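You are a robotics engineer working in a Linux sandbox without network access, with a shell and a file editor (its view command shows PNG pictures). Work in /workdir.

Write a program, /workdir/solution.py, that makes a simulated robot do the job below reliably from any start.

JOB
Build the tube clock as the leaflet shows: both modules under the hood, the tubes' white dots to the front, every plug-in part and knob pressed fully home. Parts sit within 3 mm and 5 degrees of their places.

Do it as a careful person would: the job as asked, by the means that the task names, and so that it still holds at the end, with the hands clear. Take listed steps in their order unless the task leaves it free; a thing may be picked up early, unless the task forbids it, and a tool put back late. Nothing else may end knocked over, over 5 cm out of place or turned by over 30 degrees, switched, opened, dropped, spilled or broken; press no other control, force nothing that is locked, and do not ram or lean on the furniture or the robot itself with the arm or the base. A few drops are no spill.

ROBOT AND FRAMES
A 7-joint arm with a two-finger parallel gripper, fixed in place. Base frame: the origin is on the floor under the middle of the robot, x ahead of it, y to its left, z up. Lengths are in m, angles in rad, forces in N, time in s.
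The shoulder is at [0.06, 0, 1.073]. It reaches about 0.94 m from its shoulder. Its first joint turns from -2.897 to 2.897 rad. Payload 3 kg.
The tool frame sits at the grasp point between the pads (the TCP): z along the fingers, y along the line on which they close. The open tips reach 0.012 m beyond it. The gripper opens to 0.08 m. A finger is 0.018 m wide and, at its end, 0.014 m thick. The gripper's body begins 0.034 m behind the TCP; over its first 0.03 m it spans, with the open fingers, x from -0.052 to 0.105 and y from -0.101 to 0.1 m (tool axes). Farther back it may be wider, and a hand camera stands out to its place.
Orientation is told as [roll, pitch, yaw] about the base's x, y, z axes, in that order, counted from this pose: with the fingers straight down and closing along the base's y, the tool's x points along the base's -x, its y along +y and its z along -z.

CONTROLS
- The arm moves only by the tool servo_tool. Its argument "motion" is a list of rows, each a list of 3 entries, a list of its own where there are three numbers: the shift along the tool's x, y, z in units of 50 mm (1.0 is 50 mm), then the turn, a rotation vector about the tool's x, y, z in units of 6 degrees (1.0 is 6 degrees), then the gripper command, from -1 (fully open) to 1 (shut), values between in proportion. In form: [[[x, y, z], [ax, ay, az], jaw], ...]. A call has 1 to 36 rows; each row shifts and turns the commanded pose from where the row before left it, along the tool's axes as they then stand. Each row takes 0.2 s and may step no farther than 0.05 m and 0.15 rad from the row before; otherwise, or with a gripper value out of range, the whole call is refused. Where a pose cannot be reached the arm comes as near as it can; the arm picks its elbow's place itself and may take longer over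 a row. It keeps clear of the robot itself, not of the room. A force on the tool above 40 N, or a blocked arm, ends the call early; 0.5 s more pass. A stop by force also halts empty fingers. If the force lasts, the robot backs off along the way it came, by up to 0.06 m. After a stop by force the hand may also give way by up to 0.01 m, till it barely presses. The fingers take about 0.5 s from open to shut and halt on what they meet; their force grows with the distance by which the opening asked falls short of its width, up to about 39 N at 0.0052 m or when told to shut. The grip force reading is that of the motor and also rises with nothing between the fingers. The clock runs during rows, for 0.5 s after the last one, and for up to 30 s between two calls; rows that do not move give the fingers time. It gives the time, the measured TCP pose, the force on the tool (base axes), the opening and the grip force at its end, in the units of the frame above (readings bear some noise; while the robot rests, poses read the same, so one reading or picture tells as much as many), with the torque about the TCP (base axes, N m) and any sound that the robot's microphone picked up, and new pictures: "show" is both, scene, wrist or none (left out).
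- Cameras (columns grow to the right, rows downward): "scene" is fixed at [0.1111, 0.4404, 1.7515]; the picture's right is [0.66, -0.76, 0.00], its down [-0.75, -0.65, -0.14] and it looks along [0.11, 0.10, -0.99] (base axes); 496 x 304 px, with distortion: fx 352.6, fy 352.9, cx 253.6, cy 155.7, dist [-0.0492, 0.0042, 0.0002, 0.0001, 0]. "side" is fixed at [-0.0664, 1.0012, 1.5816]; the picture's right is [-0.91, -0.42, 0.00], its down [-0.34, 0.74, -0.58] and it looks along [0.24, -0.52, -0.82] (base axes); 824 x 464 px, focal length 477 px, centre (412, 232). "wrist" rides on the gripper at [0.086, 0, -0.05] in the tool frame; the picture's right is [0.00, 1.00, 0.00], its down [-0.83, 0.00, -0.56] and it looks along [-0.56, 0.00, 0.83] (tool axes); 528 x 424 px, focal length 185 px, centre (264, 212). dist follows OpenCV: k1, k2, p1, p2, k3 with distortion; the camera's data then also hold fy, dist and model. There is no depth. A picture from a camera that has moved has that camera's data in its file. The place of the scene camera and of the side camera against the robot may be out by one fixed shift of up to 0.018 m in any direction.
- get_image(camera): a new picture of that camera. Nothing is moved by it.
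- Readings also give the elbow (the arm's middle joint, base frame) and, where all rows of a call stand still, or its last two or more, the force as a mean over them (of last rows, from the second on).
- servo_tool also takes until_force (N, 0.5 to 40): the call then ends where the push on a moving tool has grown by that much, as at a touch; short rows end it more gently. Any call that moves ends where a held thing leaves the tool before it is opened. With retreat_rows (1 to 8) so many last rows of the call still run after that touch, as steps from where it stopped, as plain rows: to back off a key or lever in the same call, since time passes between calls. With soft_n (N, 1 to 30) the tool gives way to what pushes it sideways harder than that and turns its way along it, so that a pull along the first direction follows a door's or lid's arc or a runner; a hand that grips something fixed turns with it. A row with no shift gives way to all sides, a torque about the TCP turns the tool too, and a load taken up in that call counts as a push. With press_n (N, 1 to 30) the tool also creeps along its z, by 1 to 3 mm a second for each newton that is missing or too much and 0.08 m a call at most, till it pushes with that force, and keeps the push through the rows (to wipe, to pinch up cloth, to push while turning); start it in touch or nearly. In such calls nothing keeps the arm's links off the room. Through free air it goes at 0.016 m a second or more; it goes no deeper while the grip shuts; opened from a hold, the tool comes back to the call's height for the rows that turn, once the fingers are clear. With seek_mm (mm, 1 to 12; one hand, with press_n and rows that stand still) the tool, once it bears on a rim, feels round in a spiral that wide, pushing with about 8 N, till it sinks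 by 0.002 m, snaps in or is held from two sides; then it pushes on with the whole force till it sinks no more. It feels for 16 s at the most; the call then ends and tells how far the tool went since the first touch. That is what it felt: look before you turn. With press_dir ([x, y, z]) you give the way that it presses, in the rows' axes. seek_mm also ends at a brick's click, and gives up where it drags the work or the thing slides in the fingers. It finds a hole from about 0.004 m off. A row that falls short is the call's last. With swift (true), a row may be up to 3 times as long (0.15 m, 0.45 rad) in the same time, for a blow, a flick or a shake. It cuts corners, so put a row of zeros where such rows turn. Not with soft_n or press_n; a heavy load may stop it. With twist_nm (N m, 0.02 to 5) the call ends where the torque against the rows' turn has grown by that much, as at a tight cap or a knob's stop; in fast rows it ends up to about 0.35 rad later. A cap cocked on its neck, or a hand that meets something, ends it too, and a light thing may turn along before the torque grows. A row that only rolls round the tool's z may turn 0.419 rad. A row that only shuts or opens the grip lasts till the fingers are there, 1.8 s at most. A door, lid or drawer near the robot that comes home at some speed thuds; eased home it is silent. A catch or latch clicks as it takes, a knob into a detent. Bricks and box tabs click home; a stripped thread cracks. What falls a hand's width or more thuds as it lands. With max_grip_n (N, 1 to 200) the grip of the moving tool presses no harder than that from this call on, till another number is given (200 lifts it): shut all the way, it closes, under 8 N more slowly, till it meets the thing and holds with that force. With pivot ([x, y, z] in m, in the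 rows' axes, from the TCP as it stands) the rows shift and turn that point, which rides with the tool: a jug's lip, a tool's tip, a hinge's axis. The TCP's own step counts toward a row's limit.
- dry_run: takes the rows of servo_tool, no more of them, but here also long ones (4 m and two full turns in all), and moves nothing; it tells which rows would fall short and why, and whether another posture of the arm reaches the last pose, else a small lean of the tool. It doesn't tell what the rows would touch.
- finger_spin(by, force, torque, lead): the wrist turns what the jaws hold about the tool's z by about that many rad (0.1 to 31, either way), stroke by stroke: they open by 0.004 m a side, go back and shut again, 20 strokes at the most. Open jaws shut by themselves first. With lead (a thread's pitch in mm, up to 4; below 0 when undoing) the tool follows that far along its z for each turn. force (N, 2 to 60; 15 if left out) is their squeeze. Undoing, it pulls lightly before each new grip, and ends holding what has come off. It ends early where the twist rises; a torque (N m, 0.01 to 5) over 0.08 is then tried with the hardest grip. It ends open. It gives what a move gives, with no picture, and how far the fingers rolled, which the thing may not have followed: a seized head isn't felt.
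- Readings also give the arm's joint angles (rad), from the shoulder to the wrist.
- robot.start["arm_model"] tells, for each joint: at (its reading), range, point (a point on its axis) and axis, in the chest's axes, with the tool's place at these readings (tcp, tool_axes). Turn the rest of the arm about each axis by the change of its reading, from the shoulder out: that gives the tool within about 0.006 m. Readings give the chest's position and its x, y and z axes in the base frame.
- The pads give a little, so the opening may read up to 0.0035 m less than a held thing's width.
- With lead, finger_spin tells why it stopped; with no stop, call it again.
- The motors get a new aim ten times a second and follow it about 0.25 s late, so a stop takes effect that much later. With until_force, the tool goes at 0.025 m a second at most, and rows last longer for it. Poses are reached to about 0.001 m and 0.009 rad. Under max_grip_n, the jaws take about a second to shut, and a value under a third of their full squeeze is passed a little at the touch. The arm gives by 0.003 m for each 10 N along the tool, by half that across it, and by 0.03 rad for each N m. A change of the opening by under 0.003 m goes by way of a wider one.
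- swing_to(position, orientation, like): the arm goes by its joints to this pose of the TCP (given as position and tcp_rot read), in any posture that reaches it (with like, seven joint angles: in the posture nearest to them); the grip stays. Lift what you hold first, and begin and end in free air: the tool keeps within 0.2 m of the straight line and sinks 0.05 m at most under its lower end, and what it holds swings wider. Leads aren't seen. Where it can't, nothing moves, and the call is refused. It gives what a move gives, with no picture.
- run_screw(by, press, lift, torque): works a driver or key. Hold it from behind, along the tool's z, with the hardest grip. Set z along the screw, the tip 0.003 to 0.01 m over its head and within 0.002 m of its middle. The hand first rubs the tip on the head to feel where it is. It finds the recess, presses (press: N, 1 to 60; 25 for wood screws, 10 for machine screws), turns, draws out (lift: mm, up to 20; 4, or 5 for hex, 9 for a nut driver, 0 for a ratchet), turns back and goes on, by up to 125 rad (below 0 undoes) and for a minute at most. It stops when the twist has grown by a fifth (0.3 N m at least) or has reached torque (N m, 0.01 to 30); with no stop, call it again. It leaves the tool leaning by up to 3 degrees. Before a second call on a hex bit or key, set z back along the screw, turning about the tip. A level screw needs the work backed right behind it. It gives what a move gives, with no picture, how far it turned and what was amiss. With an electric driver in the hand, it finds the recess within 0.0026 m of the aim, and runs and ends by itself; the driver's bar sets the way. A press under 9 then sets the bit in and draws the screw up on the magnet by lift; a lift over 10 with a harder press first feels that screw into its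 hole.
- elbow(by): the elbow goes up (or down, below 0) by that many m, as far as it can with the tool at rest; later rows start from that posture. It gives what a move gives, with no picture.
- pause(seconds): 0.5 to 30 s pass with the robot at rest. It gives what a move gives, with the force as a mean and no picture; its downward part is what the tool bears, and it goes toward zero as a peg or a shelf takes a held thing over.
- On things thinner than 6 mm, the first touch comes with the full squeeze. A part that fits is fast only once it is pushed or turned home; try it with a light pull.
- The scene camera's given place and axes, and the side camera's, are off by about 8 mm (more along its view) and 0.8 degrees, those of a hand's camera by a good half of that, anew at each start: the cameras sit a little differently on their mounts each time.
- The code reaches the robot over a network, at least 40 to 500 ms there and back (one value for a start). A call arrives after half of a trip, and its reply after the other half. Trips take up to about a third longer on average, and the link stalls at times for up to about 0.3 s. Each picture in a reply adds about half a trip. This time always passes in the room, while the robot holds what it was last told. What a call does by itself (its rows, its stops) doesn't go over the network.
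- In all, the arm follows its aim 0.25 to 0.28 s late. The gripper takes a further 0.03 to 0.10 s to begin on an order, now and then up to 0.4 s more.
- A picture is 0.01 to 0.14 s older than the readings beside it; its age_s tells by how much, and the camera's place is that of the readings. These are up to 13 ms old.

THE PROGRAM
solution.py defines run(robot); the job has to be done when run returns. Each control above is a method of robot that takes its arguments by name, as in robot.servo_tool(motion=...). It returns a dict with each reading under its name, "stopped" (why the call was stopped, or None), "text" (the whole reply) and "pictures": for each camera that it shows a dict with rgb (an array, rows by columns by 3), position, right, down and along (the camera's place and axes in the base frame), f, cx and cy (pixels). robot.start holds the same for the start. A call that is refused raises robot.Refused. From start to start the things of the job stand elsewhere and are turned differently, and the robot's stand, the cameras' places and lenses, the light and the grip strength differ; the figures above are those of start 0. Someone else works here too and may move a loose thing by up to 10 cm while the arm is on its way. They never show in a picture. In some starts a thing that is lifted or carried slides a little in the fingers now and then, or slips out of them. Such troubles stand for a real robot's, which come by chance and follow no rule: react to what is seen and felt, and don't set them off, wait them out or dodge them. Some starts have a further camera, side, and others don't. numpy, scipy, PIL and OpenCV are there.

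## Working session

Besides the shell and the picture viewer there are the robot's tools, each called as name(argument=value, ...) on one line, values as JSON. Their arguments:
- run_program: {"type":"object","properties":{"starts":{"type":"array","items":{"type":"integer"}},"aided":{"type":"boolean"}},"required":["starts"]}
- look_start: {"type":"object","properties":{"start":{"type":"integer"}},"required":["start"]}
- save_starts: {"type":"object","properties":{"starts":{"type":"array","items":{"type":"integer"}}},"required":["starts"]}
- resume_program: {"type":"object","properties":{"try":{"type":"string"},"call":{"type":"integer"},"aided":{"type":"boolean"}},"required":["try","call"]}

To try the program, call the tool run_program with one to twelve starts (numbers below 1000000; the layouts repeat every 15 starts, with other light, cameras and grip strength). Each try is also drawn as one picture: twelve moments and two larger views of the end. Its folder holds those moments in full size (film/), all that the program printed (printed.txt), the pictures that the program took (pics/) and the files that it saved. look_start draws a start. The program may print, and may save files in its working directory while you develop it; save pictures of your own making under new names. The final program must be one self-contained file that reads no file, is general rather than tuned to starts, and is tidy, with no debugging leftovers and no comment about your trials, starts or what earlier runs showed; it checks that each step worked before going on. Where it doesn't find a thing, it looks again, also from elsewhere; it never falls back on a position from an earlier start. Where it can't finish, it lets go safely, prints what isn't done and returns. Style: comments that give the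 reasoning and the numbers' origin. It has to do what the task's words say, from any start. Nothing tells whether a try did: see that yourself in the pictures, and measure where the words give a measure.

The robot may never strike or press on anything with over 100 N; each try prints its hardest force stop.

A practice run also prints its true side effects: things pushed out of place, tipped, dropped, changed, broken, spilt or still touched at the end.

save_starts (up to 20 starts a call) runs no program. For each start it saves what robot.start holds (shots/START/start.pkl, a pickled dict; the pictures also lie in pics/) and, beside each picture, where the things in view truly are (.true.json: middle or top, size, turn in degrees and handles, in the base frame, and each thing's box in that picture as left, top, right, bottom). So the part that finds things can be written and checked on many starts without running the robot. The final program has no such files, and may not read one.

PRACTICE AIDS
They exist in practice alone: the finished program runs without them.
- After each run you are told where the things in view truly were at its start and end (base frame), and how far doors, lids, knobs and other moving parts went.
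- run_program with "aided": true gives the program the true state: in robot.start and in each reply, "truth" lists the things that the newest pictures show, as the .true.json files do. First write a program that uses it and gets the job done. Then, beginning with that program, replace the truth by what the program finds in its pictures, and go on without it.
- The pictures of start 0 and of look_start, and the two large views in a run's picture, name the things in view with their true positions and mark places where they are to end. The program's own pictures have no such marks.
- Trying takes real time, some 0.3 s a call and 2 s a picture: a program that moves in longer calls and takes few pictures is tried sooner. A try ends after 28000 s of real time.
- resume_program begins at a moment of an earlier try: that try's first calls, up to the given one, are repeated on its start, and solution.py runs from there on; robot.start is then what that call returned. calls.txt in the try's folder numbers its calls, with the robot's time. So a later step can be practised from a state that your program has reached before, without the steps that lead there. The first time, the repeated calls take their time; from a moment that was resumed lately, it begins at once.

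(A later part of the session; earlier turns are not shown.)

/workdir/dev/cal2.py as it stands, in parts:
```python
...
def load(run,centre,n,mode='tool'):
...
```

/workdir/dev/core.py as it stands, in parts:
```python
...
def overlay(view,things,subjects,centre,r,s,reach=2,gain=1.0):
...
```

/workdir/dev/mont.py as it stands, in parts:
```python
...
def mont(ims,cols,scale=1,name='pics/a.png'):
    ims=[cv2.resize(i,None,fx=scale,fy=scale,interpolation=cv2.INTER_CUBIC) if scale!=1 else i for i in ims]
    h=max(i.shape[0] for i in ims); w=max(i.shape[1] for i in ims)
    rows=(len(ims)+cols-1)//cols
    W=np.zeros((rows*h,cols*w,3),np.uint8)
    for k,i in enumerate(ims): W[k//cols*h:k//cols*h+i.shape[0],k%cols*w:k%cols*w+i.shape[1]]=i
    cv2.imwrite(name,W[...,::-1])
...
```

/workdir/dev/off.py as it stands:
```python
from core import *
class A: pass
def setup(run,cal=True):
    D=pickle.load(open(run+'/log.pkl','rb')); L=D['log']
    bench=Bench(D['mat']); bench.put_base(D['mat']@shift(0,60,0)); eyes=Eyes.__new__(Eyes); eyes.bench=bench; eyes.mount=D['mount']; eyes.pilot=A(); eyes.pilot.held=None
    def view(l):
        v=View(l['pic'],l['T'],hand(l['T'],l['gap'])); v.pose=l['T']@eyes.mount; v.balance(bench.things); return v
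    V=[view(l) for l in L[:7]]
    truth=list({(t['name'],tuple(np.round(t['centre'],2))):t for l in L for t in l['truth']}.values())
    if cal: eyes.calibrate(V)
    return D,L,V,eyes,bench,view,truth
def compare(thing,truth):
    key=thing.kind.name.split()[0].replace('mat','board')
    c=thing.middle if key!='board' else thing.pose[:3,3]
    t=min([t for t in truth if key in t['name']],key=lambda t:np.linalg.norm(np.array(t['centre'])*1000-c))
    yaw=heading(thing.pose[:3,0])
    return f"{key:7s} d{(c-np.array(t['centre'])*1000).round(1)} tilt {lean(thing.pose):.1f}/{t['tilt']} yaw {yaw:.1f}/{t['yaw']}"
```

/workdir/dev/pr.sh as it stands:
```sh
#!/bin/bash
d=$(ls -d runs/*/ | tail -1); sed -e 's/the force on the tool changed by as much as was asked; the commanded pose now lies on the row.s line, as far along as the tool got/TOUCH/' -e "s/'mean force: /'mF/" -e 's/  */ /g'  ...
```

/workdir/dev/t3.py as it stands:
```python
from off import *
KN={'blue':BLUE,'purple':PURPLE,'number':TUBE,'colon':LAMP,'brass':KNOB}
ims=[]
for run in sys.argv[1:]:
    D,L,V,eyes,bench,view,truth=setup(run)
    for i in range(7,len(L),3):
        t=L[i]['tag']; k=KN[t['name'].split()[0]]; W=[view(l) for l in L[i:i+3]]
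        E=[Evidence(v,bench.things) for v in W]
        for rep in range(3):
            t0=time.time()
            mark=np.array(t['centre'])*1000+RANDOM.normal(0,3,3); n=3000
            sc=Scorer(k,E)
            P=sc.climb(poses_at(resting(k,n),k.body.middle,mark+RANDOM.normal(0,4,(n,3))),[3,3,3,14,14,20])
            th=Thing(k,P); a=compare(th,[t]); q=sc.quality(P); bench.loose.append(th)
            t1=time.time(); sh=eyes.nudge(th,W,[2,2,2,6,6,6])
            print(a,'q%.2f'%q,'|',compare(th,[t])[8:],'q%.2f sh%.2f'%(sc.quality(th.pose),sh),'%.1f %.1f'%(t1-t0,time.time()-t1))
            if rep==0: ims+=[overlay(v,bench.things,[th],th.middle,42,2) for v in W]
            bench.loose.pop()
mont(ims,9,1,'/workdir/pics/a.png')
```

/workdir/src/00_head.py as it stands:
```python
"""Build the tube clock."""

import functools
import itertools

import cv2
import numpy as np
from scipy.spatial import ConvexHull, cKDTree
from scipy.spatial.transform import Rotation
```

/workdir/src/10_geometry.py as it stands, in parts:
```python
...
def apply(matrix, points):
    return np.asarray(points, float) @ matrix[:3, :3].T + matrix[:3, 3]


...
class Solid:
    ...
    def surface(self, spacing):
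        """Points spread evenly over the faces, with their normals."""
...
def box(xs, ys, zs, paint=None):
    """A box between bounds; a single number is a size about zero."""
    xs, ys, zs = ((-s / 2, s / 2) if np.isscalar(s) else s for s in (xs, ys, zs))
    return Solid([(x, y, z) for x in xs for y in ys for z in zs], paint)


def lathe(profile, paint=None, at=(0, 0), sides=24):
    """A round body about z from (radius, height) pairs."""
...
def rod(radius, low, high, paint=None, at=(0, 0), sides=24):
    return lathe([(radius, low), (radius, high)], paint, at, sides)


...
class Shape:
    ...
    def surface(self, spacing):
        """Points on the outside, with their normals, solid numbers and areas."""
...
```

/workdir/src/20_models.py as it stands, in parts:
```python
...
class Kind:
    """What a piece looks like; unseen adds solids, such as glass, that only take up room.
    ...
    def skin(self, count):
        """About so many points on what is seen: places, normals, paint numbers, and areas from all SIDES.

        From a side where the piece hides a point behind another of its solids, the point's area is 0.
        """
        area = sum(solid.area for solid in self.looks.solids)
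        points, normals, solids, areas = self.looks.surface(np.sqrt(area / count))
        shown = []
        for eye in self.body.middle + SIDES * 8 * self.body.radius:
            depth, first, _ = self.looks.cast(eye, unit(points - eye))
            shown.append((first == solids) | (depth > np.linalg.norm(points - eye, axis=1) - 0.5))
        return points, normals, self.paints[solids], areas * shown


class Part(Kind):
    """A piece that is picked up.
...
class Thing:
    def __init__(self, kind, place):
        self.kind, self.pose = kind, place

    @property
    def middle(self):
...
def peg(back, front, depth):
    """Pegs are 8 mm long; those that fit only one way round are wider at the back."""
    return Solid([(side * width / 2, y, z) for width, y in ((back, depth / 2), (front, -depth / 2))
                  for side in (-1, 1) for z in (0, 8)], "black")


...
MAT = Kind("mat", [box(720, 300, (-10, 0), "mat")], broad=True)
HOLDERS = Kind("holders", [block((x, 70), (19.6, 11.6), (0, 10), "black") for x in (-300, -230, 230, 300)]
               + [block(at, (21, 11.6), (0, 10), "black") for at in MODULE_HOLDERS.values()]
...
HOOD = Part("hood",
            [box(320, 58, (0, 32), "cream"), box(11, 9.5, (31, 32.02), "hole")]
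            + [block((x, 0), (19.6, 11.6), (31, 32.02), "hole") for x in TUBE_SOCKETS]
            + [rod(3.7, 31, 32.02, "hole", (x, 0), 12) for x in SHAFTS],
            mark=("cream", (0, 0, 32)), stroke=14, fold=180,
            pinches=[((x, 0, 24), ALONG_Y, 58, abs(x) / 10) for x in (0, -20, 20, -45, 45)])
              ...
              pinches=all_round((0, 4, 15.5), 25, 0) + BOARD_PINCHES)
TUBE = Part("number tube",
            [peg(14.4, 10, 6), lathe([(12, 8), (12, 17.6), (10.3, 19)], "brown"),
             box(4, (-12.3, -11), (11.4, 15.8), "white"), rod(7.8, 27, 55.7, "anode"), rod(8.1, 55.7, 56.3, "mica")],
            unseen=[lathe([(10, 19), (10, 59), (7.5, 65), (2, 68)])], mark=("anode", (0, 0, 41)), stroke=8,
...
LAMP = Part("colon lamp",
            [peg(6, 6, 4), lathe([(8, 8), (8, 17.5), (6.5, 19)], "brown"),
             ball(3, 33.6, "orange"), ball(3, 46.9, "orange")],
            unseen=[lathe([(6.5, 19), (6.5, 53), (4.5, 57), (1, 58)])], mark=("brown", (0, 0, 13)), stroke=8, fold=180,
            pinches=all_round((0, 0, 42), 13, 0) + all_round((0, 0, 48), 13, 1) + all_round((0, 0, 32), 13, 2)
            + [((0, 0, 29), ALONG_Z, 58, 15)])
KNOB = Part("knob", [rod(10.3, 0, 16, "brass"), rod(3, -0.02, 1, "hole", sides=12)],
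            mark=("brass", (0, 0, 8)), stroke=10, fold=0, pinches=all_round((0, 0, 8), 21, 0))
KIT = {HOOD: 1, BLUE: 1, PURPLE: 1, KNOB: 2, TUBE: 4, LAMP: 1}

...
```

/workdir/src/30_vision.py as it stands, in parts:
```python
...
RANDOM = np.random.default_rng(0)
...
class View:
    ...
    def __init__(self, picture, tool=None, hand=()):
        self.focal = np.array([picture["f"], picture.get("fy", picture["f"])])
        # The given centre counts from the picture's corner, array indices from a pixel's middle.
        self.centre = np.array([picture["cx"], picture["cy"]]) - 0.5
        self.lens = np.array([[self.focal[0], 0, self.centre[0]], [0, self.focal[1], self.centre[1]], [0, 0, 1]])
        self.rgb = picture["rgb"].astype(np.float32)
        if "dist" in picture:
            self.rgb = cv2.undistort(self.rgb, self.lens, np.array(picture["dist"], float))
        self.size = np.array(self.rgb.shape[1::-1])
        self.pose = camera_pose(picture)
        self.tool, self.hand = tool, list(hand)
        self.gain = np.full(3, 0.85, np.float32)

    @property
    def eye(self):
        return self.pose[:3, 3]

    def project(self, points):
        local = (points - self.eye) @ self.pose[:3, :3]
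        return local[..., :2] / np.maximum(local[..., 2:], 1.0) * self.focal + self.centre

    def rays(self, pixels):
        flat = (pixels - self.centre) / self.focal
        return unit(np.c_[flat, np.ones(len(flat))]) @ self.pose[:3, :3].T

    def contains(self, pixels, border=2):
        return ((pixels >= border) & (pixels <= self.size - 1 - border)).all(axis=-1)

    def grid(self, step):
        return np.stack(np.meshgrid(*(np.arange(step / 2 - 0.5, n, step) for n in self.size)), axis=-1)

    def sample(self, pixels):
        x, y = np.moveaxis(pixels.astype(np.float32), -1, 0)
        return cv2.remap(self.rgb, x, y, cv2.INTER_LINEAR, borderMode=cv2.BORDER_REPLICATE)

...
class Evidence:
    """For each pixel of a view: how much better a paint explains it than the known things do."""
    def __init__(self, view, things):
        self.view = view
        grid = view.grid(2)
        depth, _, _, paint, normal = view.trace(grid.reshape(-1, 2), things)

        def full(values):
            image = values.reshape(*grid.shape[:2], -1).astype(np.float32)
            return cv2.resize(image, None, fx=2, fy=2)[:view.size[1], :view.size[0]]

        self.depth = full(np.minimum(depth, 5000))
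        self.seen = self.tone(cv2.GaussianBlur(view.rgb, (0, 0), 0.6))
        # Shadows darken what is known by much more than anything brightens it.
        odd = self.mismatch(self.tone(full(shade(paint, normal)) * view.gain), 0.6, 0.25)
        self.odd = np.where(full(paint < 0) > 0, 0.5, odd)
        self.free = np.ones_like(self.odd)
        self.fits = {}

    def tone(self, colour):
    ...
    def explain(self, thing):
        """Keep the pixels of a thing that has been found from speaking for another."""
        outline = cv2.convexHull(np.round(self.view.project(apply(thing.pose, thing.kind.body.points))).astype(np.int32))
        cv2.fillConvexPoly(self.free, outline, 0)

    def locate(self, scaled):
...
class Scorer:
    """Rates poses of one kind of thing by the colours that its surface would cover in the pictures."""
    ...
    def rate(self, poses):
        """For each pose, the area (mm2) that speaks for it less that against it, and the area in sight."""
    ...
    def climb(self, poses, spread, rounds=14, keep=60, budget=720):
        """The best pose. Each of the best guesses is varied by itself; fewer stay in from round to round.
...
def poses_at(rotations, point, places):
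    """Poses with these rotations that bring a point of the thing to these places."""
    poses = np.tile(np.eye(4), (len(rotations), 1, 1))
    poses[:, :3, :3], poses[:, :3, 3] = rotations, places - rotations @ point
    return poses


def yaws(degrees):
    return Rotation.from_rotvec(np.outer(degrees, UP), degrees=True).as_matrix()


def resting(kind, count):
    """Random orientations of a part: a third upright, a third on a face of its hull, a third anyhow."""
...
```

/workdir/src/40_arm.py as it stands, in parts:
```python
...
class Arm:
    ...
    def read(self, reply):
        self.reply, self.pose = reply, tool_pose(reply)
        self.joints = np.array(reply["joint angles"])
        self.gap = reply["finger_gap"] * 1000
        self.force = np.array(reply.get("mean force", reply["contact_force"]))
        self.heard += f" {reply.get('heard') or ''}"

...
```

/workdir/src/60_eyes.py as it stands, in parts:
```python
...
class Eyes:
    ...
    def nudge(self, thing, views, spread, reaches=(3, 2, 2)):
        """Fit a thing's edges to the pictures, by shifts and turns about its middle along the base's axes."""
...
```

View /workdir/pics/a.png

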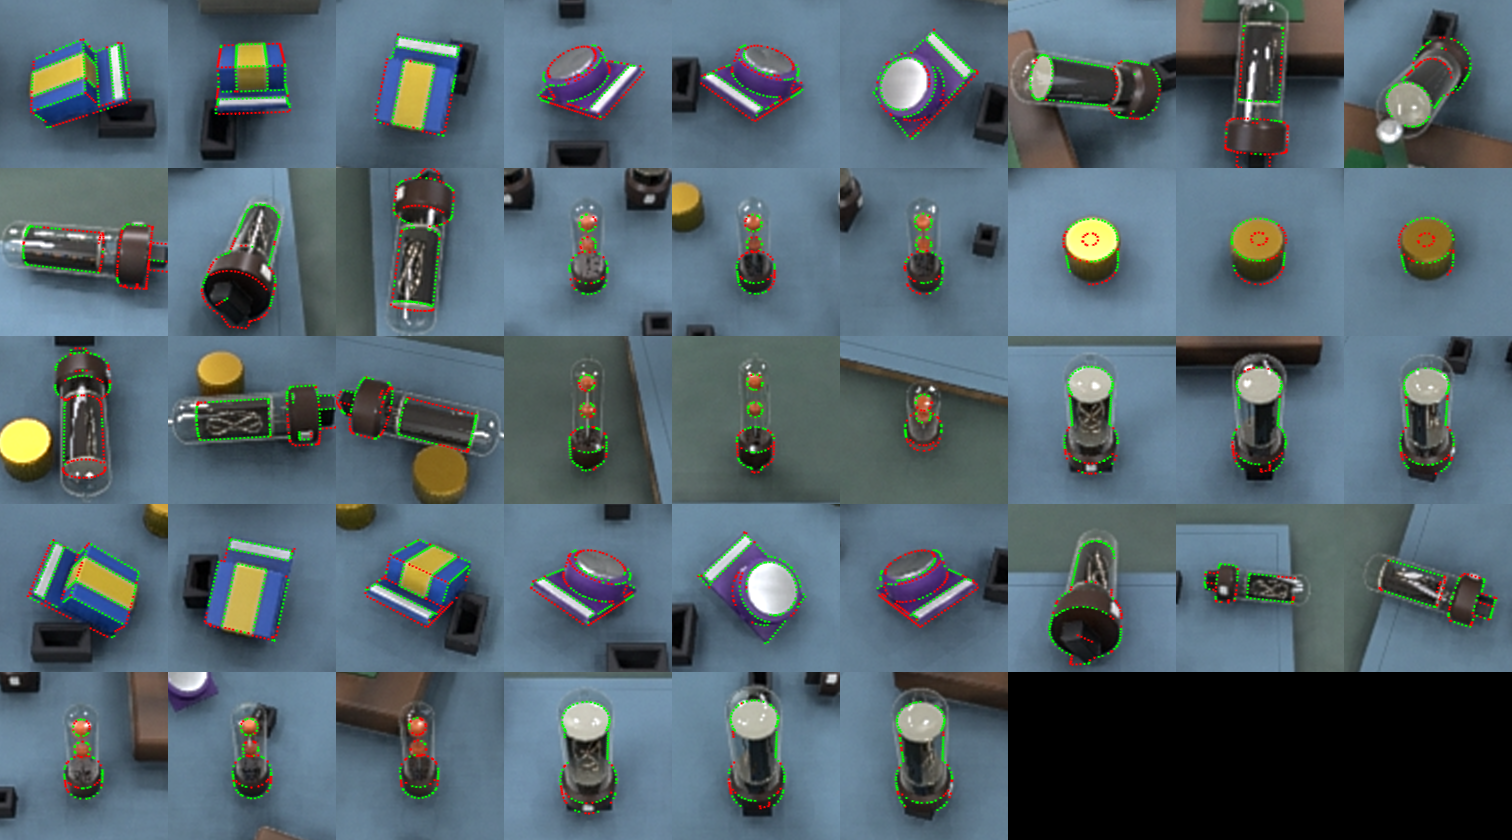

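```bash
cd /workdir
cat dev/exlib.py dev/ex6.py; sed -e 's/the force on the tool changed by as much as was asked; the commanded pose now lies on the row.s line, as far along as the tool got/TOUCH/' -e 's/  */ /g' runs/010_start1/printed.txt | cut -c1-170 | head -70
```

```text
import pickle
class XArm(Arm):
    def __init__(s,robot):
        super().__init__(robot); s.log=[]; s.klog=[]
    def go(s,*Ts,quiet=True,step=45,**k):
        path=[];last=s.aim;q=s.joints
        for T in Ts:
            for r in (0,1,-1):
                leg=glide(last,T,r); qs=s.kinematics.follow(q,leg)
                if qs is not None: break
            else:
                print('UNREACHABLE',untwist(T).round(0),q.round(2)); return False
            path+=leg; last=T; q=qs[-1]
        q0=s.joints
        ok=s.move(path,step=step,**k)
        s.klog.append((q0,path,q,s.joints,s.pose,ok))
        if not quiet or not ok: s.say(T)
        return ok
    def say(s,T,tag=''):
        e=untwist(inverse(T)@s.pose); r=s.reply
        extra=[l for l in r['text'].split('\n') if l.split(':')[0] not in ('time_s','position','tcp_rot','contact_force','torque','finger_gap','gripper_force','joint angles','elbow','chest position','chest axes',"joints allow a turn about the tool's z of",'stops so far')]
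        print(tag,e.round(1),'F',r['contact_force'],'t',r['time_s'],[x for x in extra if 'mean force' not in x])
    def snap(s,tag='',show='wrist'):
        s.move([],rest=1,show=show); rep=s.reply
        s.log.append(dict(tag=tag,T=s.pose.copy(),pic=rep['pictures']['wrist'],truth=rep.get('truth'),gap=s.gap))
        s.save(); return rep
    def side(s):
        s.log.append(dict(tag='side',T=s.pose.copy(),pic=s.robot.get_image(camera='side')['pictures']['side'],gap=s.gap)); s.save()
    def save(s): pickle.dump(s.log,open('log.pkl','wb')); pickle.dump(s.klog,open('klog.pkl','wb'))
def bench(robot):
    h=[t for t in robot.start['truth'] if t['name']=='clock hood'][0]
    c=np.round(np.array(h['centre'][:2])*1000/35.355)*0+np.array(h['centre'][:2])*1000
    M=pose(place=[c[0],c[1],750])@turn('z',h['yaw'])@shift(0,70,0)
    # tool at (u,v,z); yaw 0: camera at the front; tilt>0 lifts the camera
    def tool(u,v,z,yaw=0,tilt=0): return M@tool_at((u,v,z),90+yaw,tilt)
    def eye(u,v,z,yaw=0,tilt=0): return tool(u,v,z,yaw,tilt)@shift(-86,0,50)
    return M,tool,eye
def up(T,d): return moved(T,[0,0,d])
def truth(a,name):
    print('   truth',[(t['centre'],t['yaw'],t['tilt']) for t in a.reply['truth'] if name in t['name']])
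def run(robot):
    a=XArm(robot); M=pose(place=(318.2,417.2,750))@turn('z',-45)
    def tool(u,v,z,yaw=0,tilt=0): return M@tool_at((u,v,z),90+yaw,tilt)
    def here(): return untwist(inverse(M)@a.pose)[:3].round(1)
    def brief(T,tag):
        r=a.reply; e=untwist(inverse(T)@a.pose)
        print('  ',tag,e.round(1),'F',a.force.round(1),'T',r['torque'],r.get('heard'),(r['stopped'] or '')[:70],r['time_s'])
    def pick(T,gap,n=200):
        a.jaw=1-gap/40
        a.go(up(T,130),up(T,25)); a.settle(up(T,25)); a.go(T,step=10); a.settle(T); a.grip(0,max_grip_n=n); print('gap',round(a.gap,1),here())
        a.go(up(a.aim,15),step=3); a.go(up(T,130)); a.snap('held')
    def touch(T,depth,yaw):
        A=up(T,depth+3)@turn('z',yaw)
        a.go(up(A,90),up(A,12)); a.go(A,step=5); a.settle(A); a.snap('above')
        a.move([up(A,-depth-4)],step=2,until_force=3); brief(T,'touch')
    def finish(T,name,gap,ns=(10,20),pull=0):
        for n in ns:
            a.move([],rest=6,press_n=n,soft_n=2); brief(T,f'press {n}')
        a.aim=a.pose; a.move([up(a.aim,max(0,a.force[2])*0.2)],step=2,rest=2); brief(T,'unload')
        a.move([up(a.aim,max(0,a.force[2])*0.3)],step=2,rest=2); brief(T,'unload')
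        for i in range(pull):
            a.move([up(a.aim,0.6)],rest=3); brief(T,'pull')
        if pull: a.move([up(a.aim,-0.6*pull)],rest=3); brief(T,'back')
        a.grip(gap); a.go(up(a.pose,90)); a.snap('placed'); truth(a,name)
    pick(tool(225,-80,26.5,90),45); T=tool(-112,65,49.5,90); print('blue yaw 4'); touch(T,8,4); finish(T,'blue',45,pull=4)
    pick(tool(-225,-81,26.5,90),45); T=tool(112,64,49.5,90); print('purple yaw 8'); touch(T,8,8); finish(T,'purple',45,ns=(5,10,10,20))
    pick(tool(0,-70,24,90),80); T=tool(0,60,46,90); print('hood yaw .4'); touch(T,22,.4); finish(T,'hood',80,ns=(4,8,8))
    print('lamp, 130 deg off')
    pick(tool(-296,15,42,46),35); T=tool(0,60,88,90); touch(T,8,-130)
    for i in range(14):
        a.move([a.aim@turn('z',4*k) for k in (1,2,3)],press_n=4,twist_nm=.08); brief(T,'turn'); 
        a.aim=a.pose
        if here()[2]<92: break
    finish(T,'lamp',35)
    pick(tool(-230,70,47,90),40); T=tool(-34,60,91,90); print('tube yaw 5'); touch(T,8,5); finish(T,'tube',40,ns=(5,10,20),pull=8)
    pick(tool(-300,70,47,90),40); T=tool(-72,60,91,90); print('tube yaw 10'); touch(T,8,-10); finish(T,'tube',40,ns=(5,10,10,20))
    pick(tool(270,-21,14,53),40); T=tool(144,60,70,90); print('knob yaw 37'); touch(T,11,0); finish(T,'knob',40)
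    # the hand's outline, by gentle touches on the free mat
    a.grip(30)
    corners=np.array([(x,y,z) for x in(-52,105) for y in(-101,101) for z in(-34,-64)]+[(x,y,12) for x in(-9,9) for y in(-29,29)])
    def probe(T,tag):
        low=(corners@T[:3,:3].T)[:,2].min()
        T=T.copy(); T[2,3]=750-low+4
        if not a.go(up(T,80),T): return
        a.move([up(T,-60)],step=4,until_force=3); F=a.force; tq=np.array(a.reply['torque'])
        print('probe',tag,'tcp z',here()[2],'down in tool',(-a.pose[2,:3]).round(3),'F',F,'T tool',(a.pose[:3,:3].T@tq).round(2),(a.reply['stopped'] or '')[:30])
        a.side(); a.aim=a.pose; a.move([up(a.aim,80)])
    for t in (-15,-25,-35,-50): probe(tool(0,-30,0,0,t),f'tilt {t}')
    for r in (15,25,35): probe(tool(-20,-80,0,0,0)@turn('x',r),f'roll {r}')
    a.go(tool(0,-60,200,90))
    for t in (30,40,50,60,75): probe(tool(0,-60,0,180,t),f'tilt {t}')
gap 22.9 [225.3 -80. 26.1]
blue yaw 4
 touch [-0.4 -0.1 -6.4 -0.1 0.3 3.8] F [ 0.8 -0.1 0.5] T [-0.03, -0.03, -0.01] None stopped in row 5: the force on the tool changed by as much as was aske 27.8
 press 10 [ 0.2 -0.3 -5.3 -0. 0.2 3.7] F [-0.8 -2.3 8. ] T [0.01, 0.06, 0.03] None 29.6
 press 20 [ 0.7 -0.2 0.1 0.1 0.1 3.6] F [-0.4 -3. 15.3] T [-0.12, 0.11, 0.08] snap 31.5
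 unload [ 0.7 -0.1 0. 0.3 0. 3.9] F [-0.8 -0.2 13.7] T [-0.08, 0.08, 0.09] None 33.0
 unload [ 0.7 -0.2 0. 0.2 0. 3.9] F [-0.6 1. 6.2] T [0.02, 0.0, 0.06] None 34.7
 pull [ 0.7 -0.2 0. 0.1 0. 3.9] F [0.6 1.4 3.8] T [-0.02, -0.04, 0.07] None 36.2
 pull [ 0.8 -0.1 0. 0.2 -0.1 3.8] F [0.9 4.1 3. ] T [0.04, -0.06, 0.06] None 37.6
 pull [ 0.7 -0.1 0. 0.2 0. 3.9] F [2.6 3.4 1.2] T [0.04, -0.03, 0.04] None 39.1
 pull [ 0.7 -0.1 0. 0.2 0. 3.9] F [2.2 3.2 1.4] T [0.04, -0.05, 0.05] None 40.5
 back [ 0.8 0. 0. 0.2 -0.1 3.9] F [0.9 3.4 5.1] T [0.02, 0.01, 0.06] None 42.0
 truth [([0.281, 0.539, 0.786], -47.0, 0)]
gap 23.0 [-224.9 -81.1 26.1]
purple yaw 8
 touch [-0.1 -0.1 -6.7 0.4 0.3 7.9] F [-0.1 -0.9 0.5] T [-0.02, -0.02, -0.01] None stopped in row 5: the force on the tool changed by as much as was aske 68.9
 press 5 [-0.1 -0.1 -6.2 0.4 0.3 7.9] F [-0.8 -1. 4.2] T [-0.06, 0.08, -0.06] None 70.8
 press 10 [ 0.1 0.2 -6. 0.5 0.1 7.8] F [-1.2 -1.2 9.2] T [0.0, 0.09, 0.07] None 72.7
 press 10 [ 0.1 0.2 -6. 0.5 0.1 7.8] F [-0.8 -0.6 9.5] T [0.0, 0.02, 0.09] None 74.5
 press 20 [ 0.3 0.4 -5.7 0.9 0.2 7.7] F [-2. -2.3 17.9] T [-0.03, 0.1, 0.12] None 76.4
 unload [ 0.5 0.3 -5.8 0.6 0. 7.9] F [ 2.1 1.7 12. ] T [0.05, 0.0, 0.07] None 77.9
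 unload [ 0.4 0.4 -6. 0.7 0.2 7.9] F [5.2 2.8 5.3] T [0.06, -0.07, 0.06] None 79.4
 truth [([0.44, 0.38, 0.792], -51.0, 1)]
gap 57.7 [ 0.3 -70. 23.7]
hood yaw .4
 touch [-0.4 0.1 -0.3 -0. 0.2 0.3] F [-0.5 -0.3 0.3] T [-0.14, -0.11, 0.05] None stopped in row 13: the force on the tool changed by as much as was ask 109.6
 press 4 [-0.2 0.1 0. 0.1 0.2 0.3] F [-0.9 -0.6 2.3] T [-0.37, -0.36, -0.11] None 111.4
 press 8 [-0.2 0.5 0.2 0.2 -0.3 0.1] F [-0.9 -1.2 5.7] T [-0.41, -0.43, 0.05] None 113.3
 press 8 [-0.1 0.1 0.2 0.1 -0.7 0.3] F [-0.6 -0.9 6.5] T [-0.55, -0.38, 0.07] None 115.2
 unload [ 0. 0.2 0.2 0. -0.6 0.3] F [1.1 0.8 4.2] T [-0.41, -0.27, 0.16] None 116.5
 unload [ 0.3 0.5 0.2 0. -0.6 0.2] F [1.2 1.4 2.6] T [-0.46, -0.33, 0.22] None 117.7
 truth [([0.361, 0.46, 0.788], -45.0, 0)]
lamp, 130 deg off
gap 11.2 [-295.5 14.5 42. ]
UNREACHABLE [361. 460. 939. 133. 122. 0.] [ 1.57 0.44 -0.1 1.86 0.06 0.84 -0.15]
 touch [-4.000e-01 -9.000e-01 -8.400e+00 0.000e+00 -1.000e-01 -1.297e+02] F [ 0.1 -0.9 1.9] T [-0.01, -0.04, 0.02] None stopped in row 4: the force on the tool changed by
 turn [-2.000e-01 -2.000e-01 -8.100e+00 1.000e-01 1.000e-01 -1.178e+02] F [-0.2 -0.9 2.8] T [-0.02, 0.03, -0.05] None 158.3
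 turn [-1.000e-01 -1.000e-01 -7.900e+00 2.000e-01 -0.000e+00 -1.058e+02] F [ 0.1 -0.1 3.2] T [-0.05, -0.02, -0.01] None 159.6
 turn [ -0.1 -0. -7.7 0.1 0. -93.6] F [ 0.5 -0.2 5.1] T [0.0, -0.03, 0.02] None 160.8
 turn [ 0. -0.1 -7.8 0.2 0. -81.6] F [0. 0. 2.9] T [0.01, 0.02, 0.0] None 162.1
 turn [ 0.1 -0.2 -7.8 0.1 0.1 -69.9] F [ 0.3 -0.1 3.9] T [-0.03, -0.01, 0.02] None 163.4
 turn [ 0.6 -0.5 -7.8 0. 0. -57.6] F [-0.2 -0.6 3.8] T [-0.05, 0.02, -0.04] None 164.7
 turn [ 0.6 -0.5 -7.8 0. 0. -45.8] F [ 0. -0.6 5.1] T [-0.04, 0.0, 0.01] None 165.9
 turn [ 0.7 -0.4 -7.7 0. 0. -33.8] F [ 1.3 -1.1 2.4] T [-0.07, -0.02, 0.03] None 167.3
 turn [ 0.5 -0.3 -7.1 0. 0.1 -21.9] F [0.8 0.2 3.3] T [-0.01, -0.01, -0.02] None 168.6
 turn [ 0.5 -0.2 -6.8 0. 0.2 -9.6] F [ 1.8 -0.5 3.1] T [-0.03, -0.04, 0.02] None 169.8
 turn [ 0.5 0.1 -6. -0. 0.2 2.1] F [-0.4 -0.8 3.2] T [0.01, 0.03, 0.01] None 171.1
 turn [ 0.6 0.2 -5.8 -0. 0.2 14.5] F [ 1.3 -2.3 5.7] T [-0.12, -0.04, 0.03] None 172.4
 turn [ 0.6 0.2 -5.6 0. 0. 23.1] F [1.1 0.6 0.7] T [0.03, -0.06, 0.1] None stopped in row 3: the torque grew by the amount asked; the commanded p 173.8
 turn [ 0.6 0.2 -5.5 0.1 0. 35. ] F [-0.7 -1.1 4.7] T [-0.06, 0.04, 0.09] None 175.0
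 press 10 [ 0.4 0.2 -5.1 0.3 -0. 35. ] F [-0.5 -1.6 9.2] T [-0.06, -0.01, 0.12] None 176.9
 press 20 [ 0.7 0.2 -3.4 0.4 -0.2 34.9] F [-2. -2.6 17.6] T [-0.06, 0.05, 0.13] None 178.8
 unload [ 0.3 0.2 -2.4 0.4 -0.4 35.1] F [-0.1 1.1 10. ] T [0.09, -0.03, 0.15] None 180.3
 unload [ 0.6 0.6 -2.1 0.3 -0.3 35.1] F [1.6 3.6 3.4] T [0.12, 0.02, 0.14] None 181.8
 truth [([0.361, 0.46, 0.828], -54.0, 0)]
gap 18.1 [-229.6 69.9 47. ]
tube yaw 5
 touch [-0.1 -0.1 -7.4 -0.2 0.1 5.2] F [-1.2 -0.5 0.1] T [-0.03, -0.02, -0.01] None stopped in row 4: the force on the tool changed by as much as was aske 206.6
 press 5 [-0. -0.2 -7.1 -0.2 -0. 5.1] F [-0.6 -1.5 4.4] T [-0.06, 0.03, 0.0] None 208.4
 press 10 [ 0.3 -0. -7.1 0. 0. 5.1] F [-0.9 -2.1 9.2] T [-0.1, 0.01, 0.08] None 210.3
 press 20 [ 0.3 -0.2 -4. 0.2 0. 5. ] F [-0.5 -3.3 17. ] T [-0.11, 0.02, 0.12] None 212.2
 unload [ 0.6 0. -3.4 0.2 -0.2 5.1] F [-0.2 0.9 10.7] T [0.07, 0.0, 0.09] None 213.7
 unload [ 0.7 0.4 -3.3 0.4 -0.3 5.1] F [2.6 5.4 2. ] T [0.19, -0.09, 0.1] None 215.2
 pull [ 0.6 0.3 -3.3 0.3 -0. 5.1] F [2.6 2.8 2.9] T [0.12, -0.11, 0.1] None 216.6
 pull [ 0.6 0.3 -3.3 0.3 -0. 5.1] F [3. 2.9 1.1] T [0.11, -0.12, 0.11] None 218.1
 pull [ 0.6 0.5 -3.3 0.3 -0. 5.1] F [ 3.4 3.6 -1.7] T [0.14, -0.1, 0.09] None 219.6
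 pull [ 0.6 0.5 -3.3 0.3 -0. 5.2] F [ 3.3 3.4 -1.5] T [0.17, -0.12, 0.12] None 221.1
 pull [ 0.6 0.6 -3.3 0.3 -0. 5.2] F [ 3.3 4.4 -3.5] T [0.21, -0.12, 0.08] None 222.6
 pull [ 0.7 0.7 -3.3 0.3 -0. 5.2] F [ 3.4 4. -3.2] T [0.2, -0.17, 0.1] None 224.1
 pull [ 0.5 1.6 -3.3 0.1 -0.1 5.1] F [ 2.5 3.7 -5. ] T [0.16, -0.14, 0.12] None 225.5
```

```bash
cd /workdir && grep -n -i -A14 "lamp" runs/009_start1/printed.txt | sed -e 's/the force on the tool changed by as much as was asked; the commanded pose now lies on the row.s line, as far along as the tool got/TOUCH/' -e 's/  */ /g' | cut -c1-200 | head -50; grep -n -i -B1 -A6 "lamp" dev/ex5.py | head -60; python3 - <<'E'
import pickle
s=pickle.load(open('/workdir/shots/1/start.pkl','rb')); print(s.keys()); print(s['text'][:900])
E
```

```text
29:== lamp 0 (0, 0) 2
30-touch [-0.8 -0.5 -5.6 -0.3 -0.1 -0.1] F [-0.4, 1.0, -0.2] t 142.8 ["stopped in row 5: TOUCH"]
31-press 10 [-0.6 -0.2 -0.7 -0.1 -0.1 -0.1] F [-0.3, -0.3, 5.4] t 144.7 []
32-press 14 [-0.8 -0.5 1.3 -0.1 0. -0.1] F [-1.9, -2.6, 14.2] t 146.6 ['heard: snap']
33-press 20 [-0.7 -0.2 1.4 0.3 -0.2 -0.1] F [-1.3, 0.3, 20.3] t 148.4 []
34- after pause [-1.13 -0.34 18.84] [-0.7 60.2 87.6]
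35- unloaded [0.78 2.28 7.55] [-0.6 60.2 87.7]
36- truth [([0.361, 0.46, 0.825], -44.0, 0)]
37-gap 18.1 [-230.2 70.6 47.3]
38-== tube 0 (1, 1) 2
39-touch [ 1. -0.7 -6.6 -0.1 -0.1 0. ] F [-0.9, 0.4, -0.7] t 181.7 ["stopped in row 4: TOUCH"]
40-press 10 [ 0.4 -0.7 -3.8 0. -0.1 0.1] F [-1.2, -1.8, 9.8] t 183.6 []
41-press 14 [ 0.6 -0.6 0.4 0.1 0. 0.1] F [-1.6, -2.8, 14.0] t 185.4 ['heard: snap']
42-press 20 [ 0.6 -0.3 0.4 0.4 -0.1 0.1] F [0.5, -1.9, 18.8] t 187.3 []
43- after pause [-0.14 -1.51 18.96] [-33.4 60.3 91.6]
24-    pick(tool(0,-70,24,90),80); put(tool(0,60,46,90),14,'hood',80,soft=2,ns=(4,8))
25:    pick(tool(-296,15,42,46),35); put(tool(0,60,89,90),8,'lamp',35,soft=2)
26-    pick(tool(-230,70,47,90),40); put(tool(-34,60,92,90),8,'tube',40,soft=2,off=(1,1))
27-    pick(tool(-300,70,47,90),40); put(tool(-72,60,92,90),8,'tube',40,seek=4,off=(-2,2),soft=2)
28-    pick(tool(230,70,47,90),40); put(tool(34,60,92,90),8,'tube',40,off=(0,-1))
29-    pick(tool(270,-21,14,90),40); put(tool(144,60,70,90),11,'knob',40,soft=2)
30-    pick(tool(-300,-21,14,90),40); put(tool(-144,60,70,90),11,'knob',40,seek=3,off=(1.5,-1.5),soft=2)
31-    truth(a,'base')
dict_keys(['stopped', 'text', 'time_s', 'position', 'tcp_rot', 'contact_force', 'torque', 'finger_gap', 'gripper_force', 'joint angles', 'elbow', 'chest position', 'chest axes', 'pictures', 'arm_model'])
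time_s: 0.0
position: [0.373, 0.4157, 1.0398]
tcp_rot: [0.0, 0.0, 0.0]
contact_force: [0.7, -0.1, -0.3]
torque: [-0.05, -0.01, 0.03]
finger_gap: 0.0799
gripper_force: 0.1
joint angles: [0.913, -0.047, 0.012, 2.21, 0.0, 0.979, 0.925]
elbow: [0.1007, 0.0539, 1.3941]
chest position: [0.0001, -0.0, 1.0729]
chest axes: [[1.0, 0.0, 0.0], [0.0, 1.0, 0.0], [0.0, 0.0, 1.0]]
```

```bash
cd /workdir && python3 - <<'E'
p='src/00_head.py'; s=open(p).read()
s=s.replace("import functools","import copy\nimport functools").replace("ConvexHull, cKDTree","ConvexHull")
open(p,'w').write(s)

p='src/30_vision.py'; s=open(p).read()
s=s.replace('''        self.lens = np.array([[self.focal[0], 0, self.centre[0]], [0, self.focal[1], self.centre[1]], [0, 0, 1]])
''','')
s=s.replace('''    def project(self, points):''','''    @property
    def lens(self):
        return np.array([[self.focal[0], 0, self.centre[0]], [0, self.focal[1], self.centre[1]], [0, 0, 1]])

    def about(self, point, reach):
        """The piece of the picture that shows the space within reach of a point."""
        corners = self.project(point + np.array(list(itertools.product((-reach, reach), repeat=3))))
        low = np.clip(corners.min(axis=0), 0, self.size - 4).astype(int)
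        high = np.clip(corners.max(axis=0), low + 4, self.size).astype(int)
        piece = copy.copy(self)
        piece.rgb, piece.size, piece.centre = self.rgb[low[1]:high[1], low[0]:high[0]], high - low, self.centre - low
        return piece

    def project(self, points):''')
s=s.replace('''        grid = view.grid(2)
        depth, _, _, paint''','''        step = 2 if view.size.prod() > 40000 else 1  # every other pixel does for a large picture
        grid = view.grid(step)
        depth, _, _, paint''').replace("fx=2, fy=2)","fx=step, fy=step)")
s=s.replace('''        self.free = np.ones_like(self.odd)
        self.fits = {}
''','''        self.free, self.fits = np.ones_like(self.odd), {}
        for thing in things:
            if thing.kind in KIT and thing.kind is not HOOD:
                self.explain(thing)
''')
s=s.replace('''        outline = cv2.convexHull(np.round(self.view.project(apply(thing.pose, thing.kind.body.points))).astype(np.int32))
        cv2.fillConvexPoly(self.free, outline, 0)
''','''        corners = self.view.project(apply(thing.pose, thing.kind.body.points))
        if np.ptp(corners, axis=0).max() < 300:  # else it is beside or behind the camera
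            cv2.fillConvexPoly(self.free, cv2.convexHull(np.round(corners).astype(np.int32)), 0)
''')
open(p,'w').write(s)

p='src/20_models.py'; s=open(p).read()
s=s.replace('''        points, normals, solids, areas = self.looks.surface(np.sqrt(area / count))
        shown = []''','''        surface = self.looks.surface(np.sqrt(area / count))
        points, normals, solids, areas = (column[self.paints[surface[2]] >= 0] for column in surface)
        shown = []''')
s=s.replace('rod(3, -0.02, 1, "hole", sides=12)','rod(3, -0.1, 1, "hole", sides=12)')
s=s.replace('(31, 32.02)','(31, 32.1)').replace('31, 32.02','31, 32.1')
s=s.replace('''        self.kind, self.pose = kind, place
''','''        self.kind, self.pose = kind, place
        self.oriented = True  # false for a tube whose dot has not been seen
''')
s=s.replace('''TUBE = Part("number tube",
            [peg(14.4, 10, 6), lathe([(12, 8), (12, 17.6), (10.3, 19)], "brown"),
             box(4, (-12.3, -11), (11.4, 15.8), "white"), rod(7.8''','''DOT = Kind("white dot", [box(4, (-12.3, -11), (11.4, 15.8), "white"), rod(12, 8, 18)])
TUBE = Part("number tube",
            [peg(14.4, 10, 6), lathe([(12, 8), (12, 17.6), (10.3, 19)], "brown"), DOT.looks.solids[0],
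             rod(7.8''')
s=s.replace("KNOB: 2, TUBE: 4, LAMP: 1}","KNOB: 2, LAMP: 1, TUBE: 4}  # the most telling colours first")
s=s.replace('''HOLDERS = Kind(''','''# No loose part stands higher than a tube in its holder; the hand crosses the table above that.
HEADROOM = Kind("headroom", [box(1200, (-280, 300), (-10, 70))], broad=True)
HOLDERS = Kind(''')
open(p,'w').write(s)
E
cd dev && cat > t3.py <<'E'
from off import *
ims=[]
for run in sys.argv[1:]:
    D,L,V,eyes,bench,view,truth=setup(run)
    for i in range(7,len(L),3):
        t=L[i]['tag']; W=[view(l) for l in L[i:i+3]]
        if 'tube' not in t['name']: continue
        k=TUBE; mark=np.array(t['centre'])*1000+RANDOM.normal(0,3,3); n=3000
        t0=time.time(); E=[Evidence(v.about(mark,60),bench.things) for v in W]; t1=time.time()-t0
        sc=Scorer(k,E)
        P=sc.climb(poses_at(resting(k,n),k.body.middle,mark+RANDOM.normal(0,4,(n,3))),[3,3,3,14,14,20])
        th=Thing(k,P); bench.loose.append(th); sh=eyes.nudge(th,W,[2,2,2,6,6,6]); P=th.pose
        for sub in ([0,1,2],[0],[1],[2]):
            poses=P@poses_at(yaws(np.arange(0,360,3)),np.zeros(3),np.zeros(3))
            m,s=Scorer(DOT,[E[j] for j in sub],2000).rate(poses); b=m.argmax(); th.pose=poses[b]; a=compare(th,[t])
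            far=np.abs((np.arange(120)-b+60)%120-60)>8
            eyes.nudge(th,[W[j] for j in sub],[.3,.3,.3,1,1,4] if len(sub)==1 else [2,2,2,6,6,6],(2,2))
            print(sub,'m%.1f s%.1f next %.1f'%(m[b],s[b],m[far].max()),a[-20:],'|',compare(th,[t])[8:],'%.2f'%t1)
            if len(sub)==3: ims+=[overlay(v,bench.things,[th],th.middle,42,2.5) for v in W]
        bench.loose.pop()
mont(ims,6,1,'/workdir/pics/a.png')
E
OMP_NUM_THREADS=1 python3 t3.py ../runs/012_start19 ../runs/012_start15 ../runs/012_start23
```

```text
[0, 1, 2] m4.6 s34.0 next 4.2 .1/58 yaw 33.1/155.0 | d[ 0.2  0.1 -0.1] tilt 57.0/58 yaw 35.4/155.0 0.28
[0] m1.8 s12.4 next 1.8 .1/58 yaw -1.3/155.0 | d[ 0.   0.  -0.3] tilt 56.9/58 yaw -1.0/155.0 0.28
[1] m2.3 s15.7 next 2.1 .1/58 yaw 46.3/155.0 | d[ 0.   0.2 -0.1] tilt 57.2/58 yaw 44.2/155.0 0.28
[2] m0.9 s6.7 next 0.7 .1/58 yaw 34.8/155.0 | d[ 0.3  0.1 -0. ] tilt 57.4/58 yaw 35.0/155.0 0.28
[0, 1, 2] m19.7 s22.2 next 10.6 3.0/93 yaw 31.0/31.0 | d[ 0.9 -1.   0.5] tilt 93.1/93 yaw 30.6/31.0 0.29
[0] m7.0 s13.7 next 3.9 3.0/93 yaw 35.1/31.0 | d[ 0.6 -1.   0.2] tilt 93.8/93 yaw 32.1/31.0 0.29
[1] m9.8 s10.2 next 4.9 3.0/93 yaw 30.6/31.0 | d[ 0.8 -1.   0.3] tilt 93.3/93 yaw 30.4/31.0 0.29
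[2] m8.7 s9.9 next 2.2 3.0/93 yaw 31.0/31.0 | d[ 1.1 -0.8  0.2] tilt 91.5/93 yaw 33.1/31.0 0.29
[0, 1, 2] m9.4 s40.3 next 9.1 2/93 yaw 136.5/154.0 | d[ 0.8  0.  -0.7] tilt 91.3/93 yaw 137.1/154.0 0.24
[0] m5.2 s12.6 next 2.5 2/93 yaw 136.5/154.0 | d[ 0.6  0.2 -0.7] tilt 91.0/93 yaw 136.2/154.0 0.24
[1] m7.3 s14.9 next 2.4 2/93 yaw 141.8/154.0 | d[ 0.8 -0.  -0.8] tilt 92.9/93 yaw 143.4/154.0 0.24
[2] m2.4 s15.7 next 2.3 2/93 yaw 135.9/154.0 | d[ 0.8  0.1 -0.7] tilt 91.6/93 yaw 136.7/154.0 0.24
[0, 1, 2] m8.5 s12.1 next 1.6 .2/0 yaw -47.3/-45.0 | d[-0.7  0.3 -0.2] tilt 0.4/0 yaw -46.8/-45.0 0.32
[0] m7.2 s8.6 next 1.0 .2/0 yaw -44.3/-45.0 | d[-0.6  0.5 -0.2] tilt 0.3/0 yaw -44.5/-45.0 0.32
[1] m1.2 s8.2 next 1.1 0.2/0 yaw 12.7/-45.0 | d[-0.5  0.3 -0.2] tilt 0.2/0 yaw 12.8/-45.0 0.32
[2] m1.7 s4.3 next 1.1 .2/0 yaw -53.3/-45.0 | d[-0.7  0.2 -0.2] tilt 0.6/0 yaw -53.3/-45.0 0.32
[0, 1, 2] m26.1 s31.0 next 6.4 0/93 yaw -54.3/-54.0 | d[ 0.3 -0.6 -0.3] tilt 94.0/93 yaw -54.3/-54.0 0.24
[0] m7.9 s8.8 next 1.8 0/93 yaw -54.3/-54.0 | d[ 0.4 -0.4 -0.6] tilt 94.1/93 yaw -54.4/-54.0 0.24
[1] m13.7 s15.9 next 2.5 0/93 yaw -54.3/-54.0 | d[ 0.1 -0.5 -0.4] tilt 93.6/93 yaw -54.1/-54.0 0.24
[2] m4.5 s6.3 next 2.5 0/93 yaw -54.3/-54.0 | d[ 0.4 -0.6 -0.4] tilt 93.3/93 yaw -53.4/-54.0 0.24
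[0, 1, 2] m8.9 s12.0 next 1.5 .2/0 yaw -46.6/-45.0 | d[-0.2  0.2  0.6] tilt 0.3/0 yaw -44.7/-45.0 0.30
[0] m7.5 s8.3 next 1.1 .2/0 yaw -46.6/-45.0 | d[-0.   0.4  0.6] tilt 0.3/0 yaw -44.8/-45.0 0.30
[1] m1.1 s7.4 next 0.7 0.2/0 yaw 79.4/-45.0 | d[-0.   0.3  0.6] tilt 0.3/0 yaw 79.5/-45.0 0.30
[2] m1.6 s4.1 next 0.9 .2/0 yaw -49.6/-45.0 | d[-0.2  0.3  0.5] tilt 0.5/0 yaw -49.5/-45.0 0.30
```

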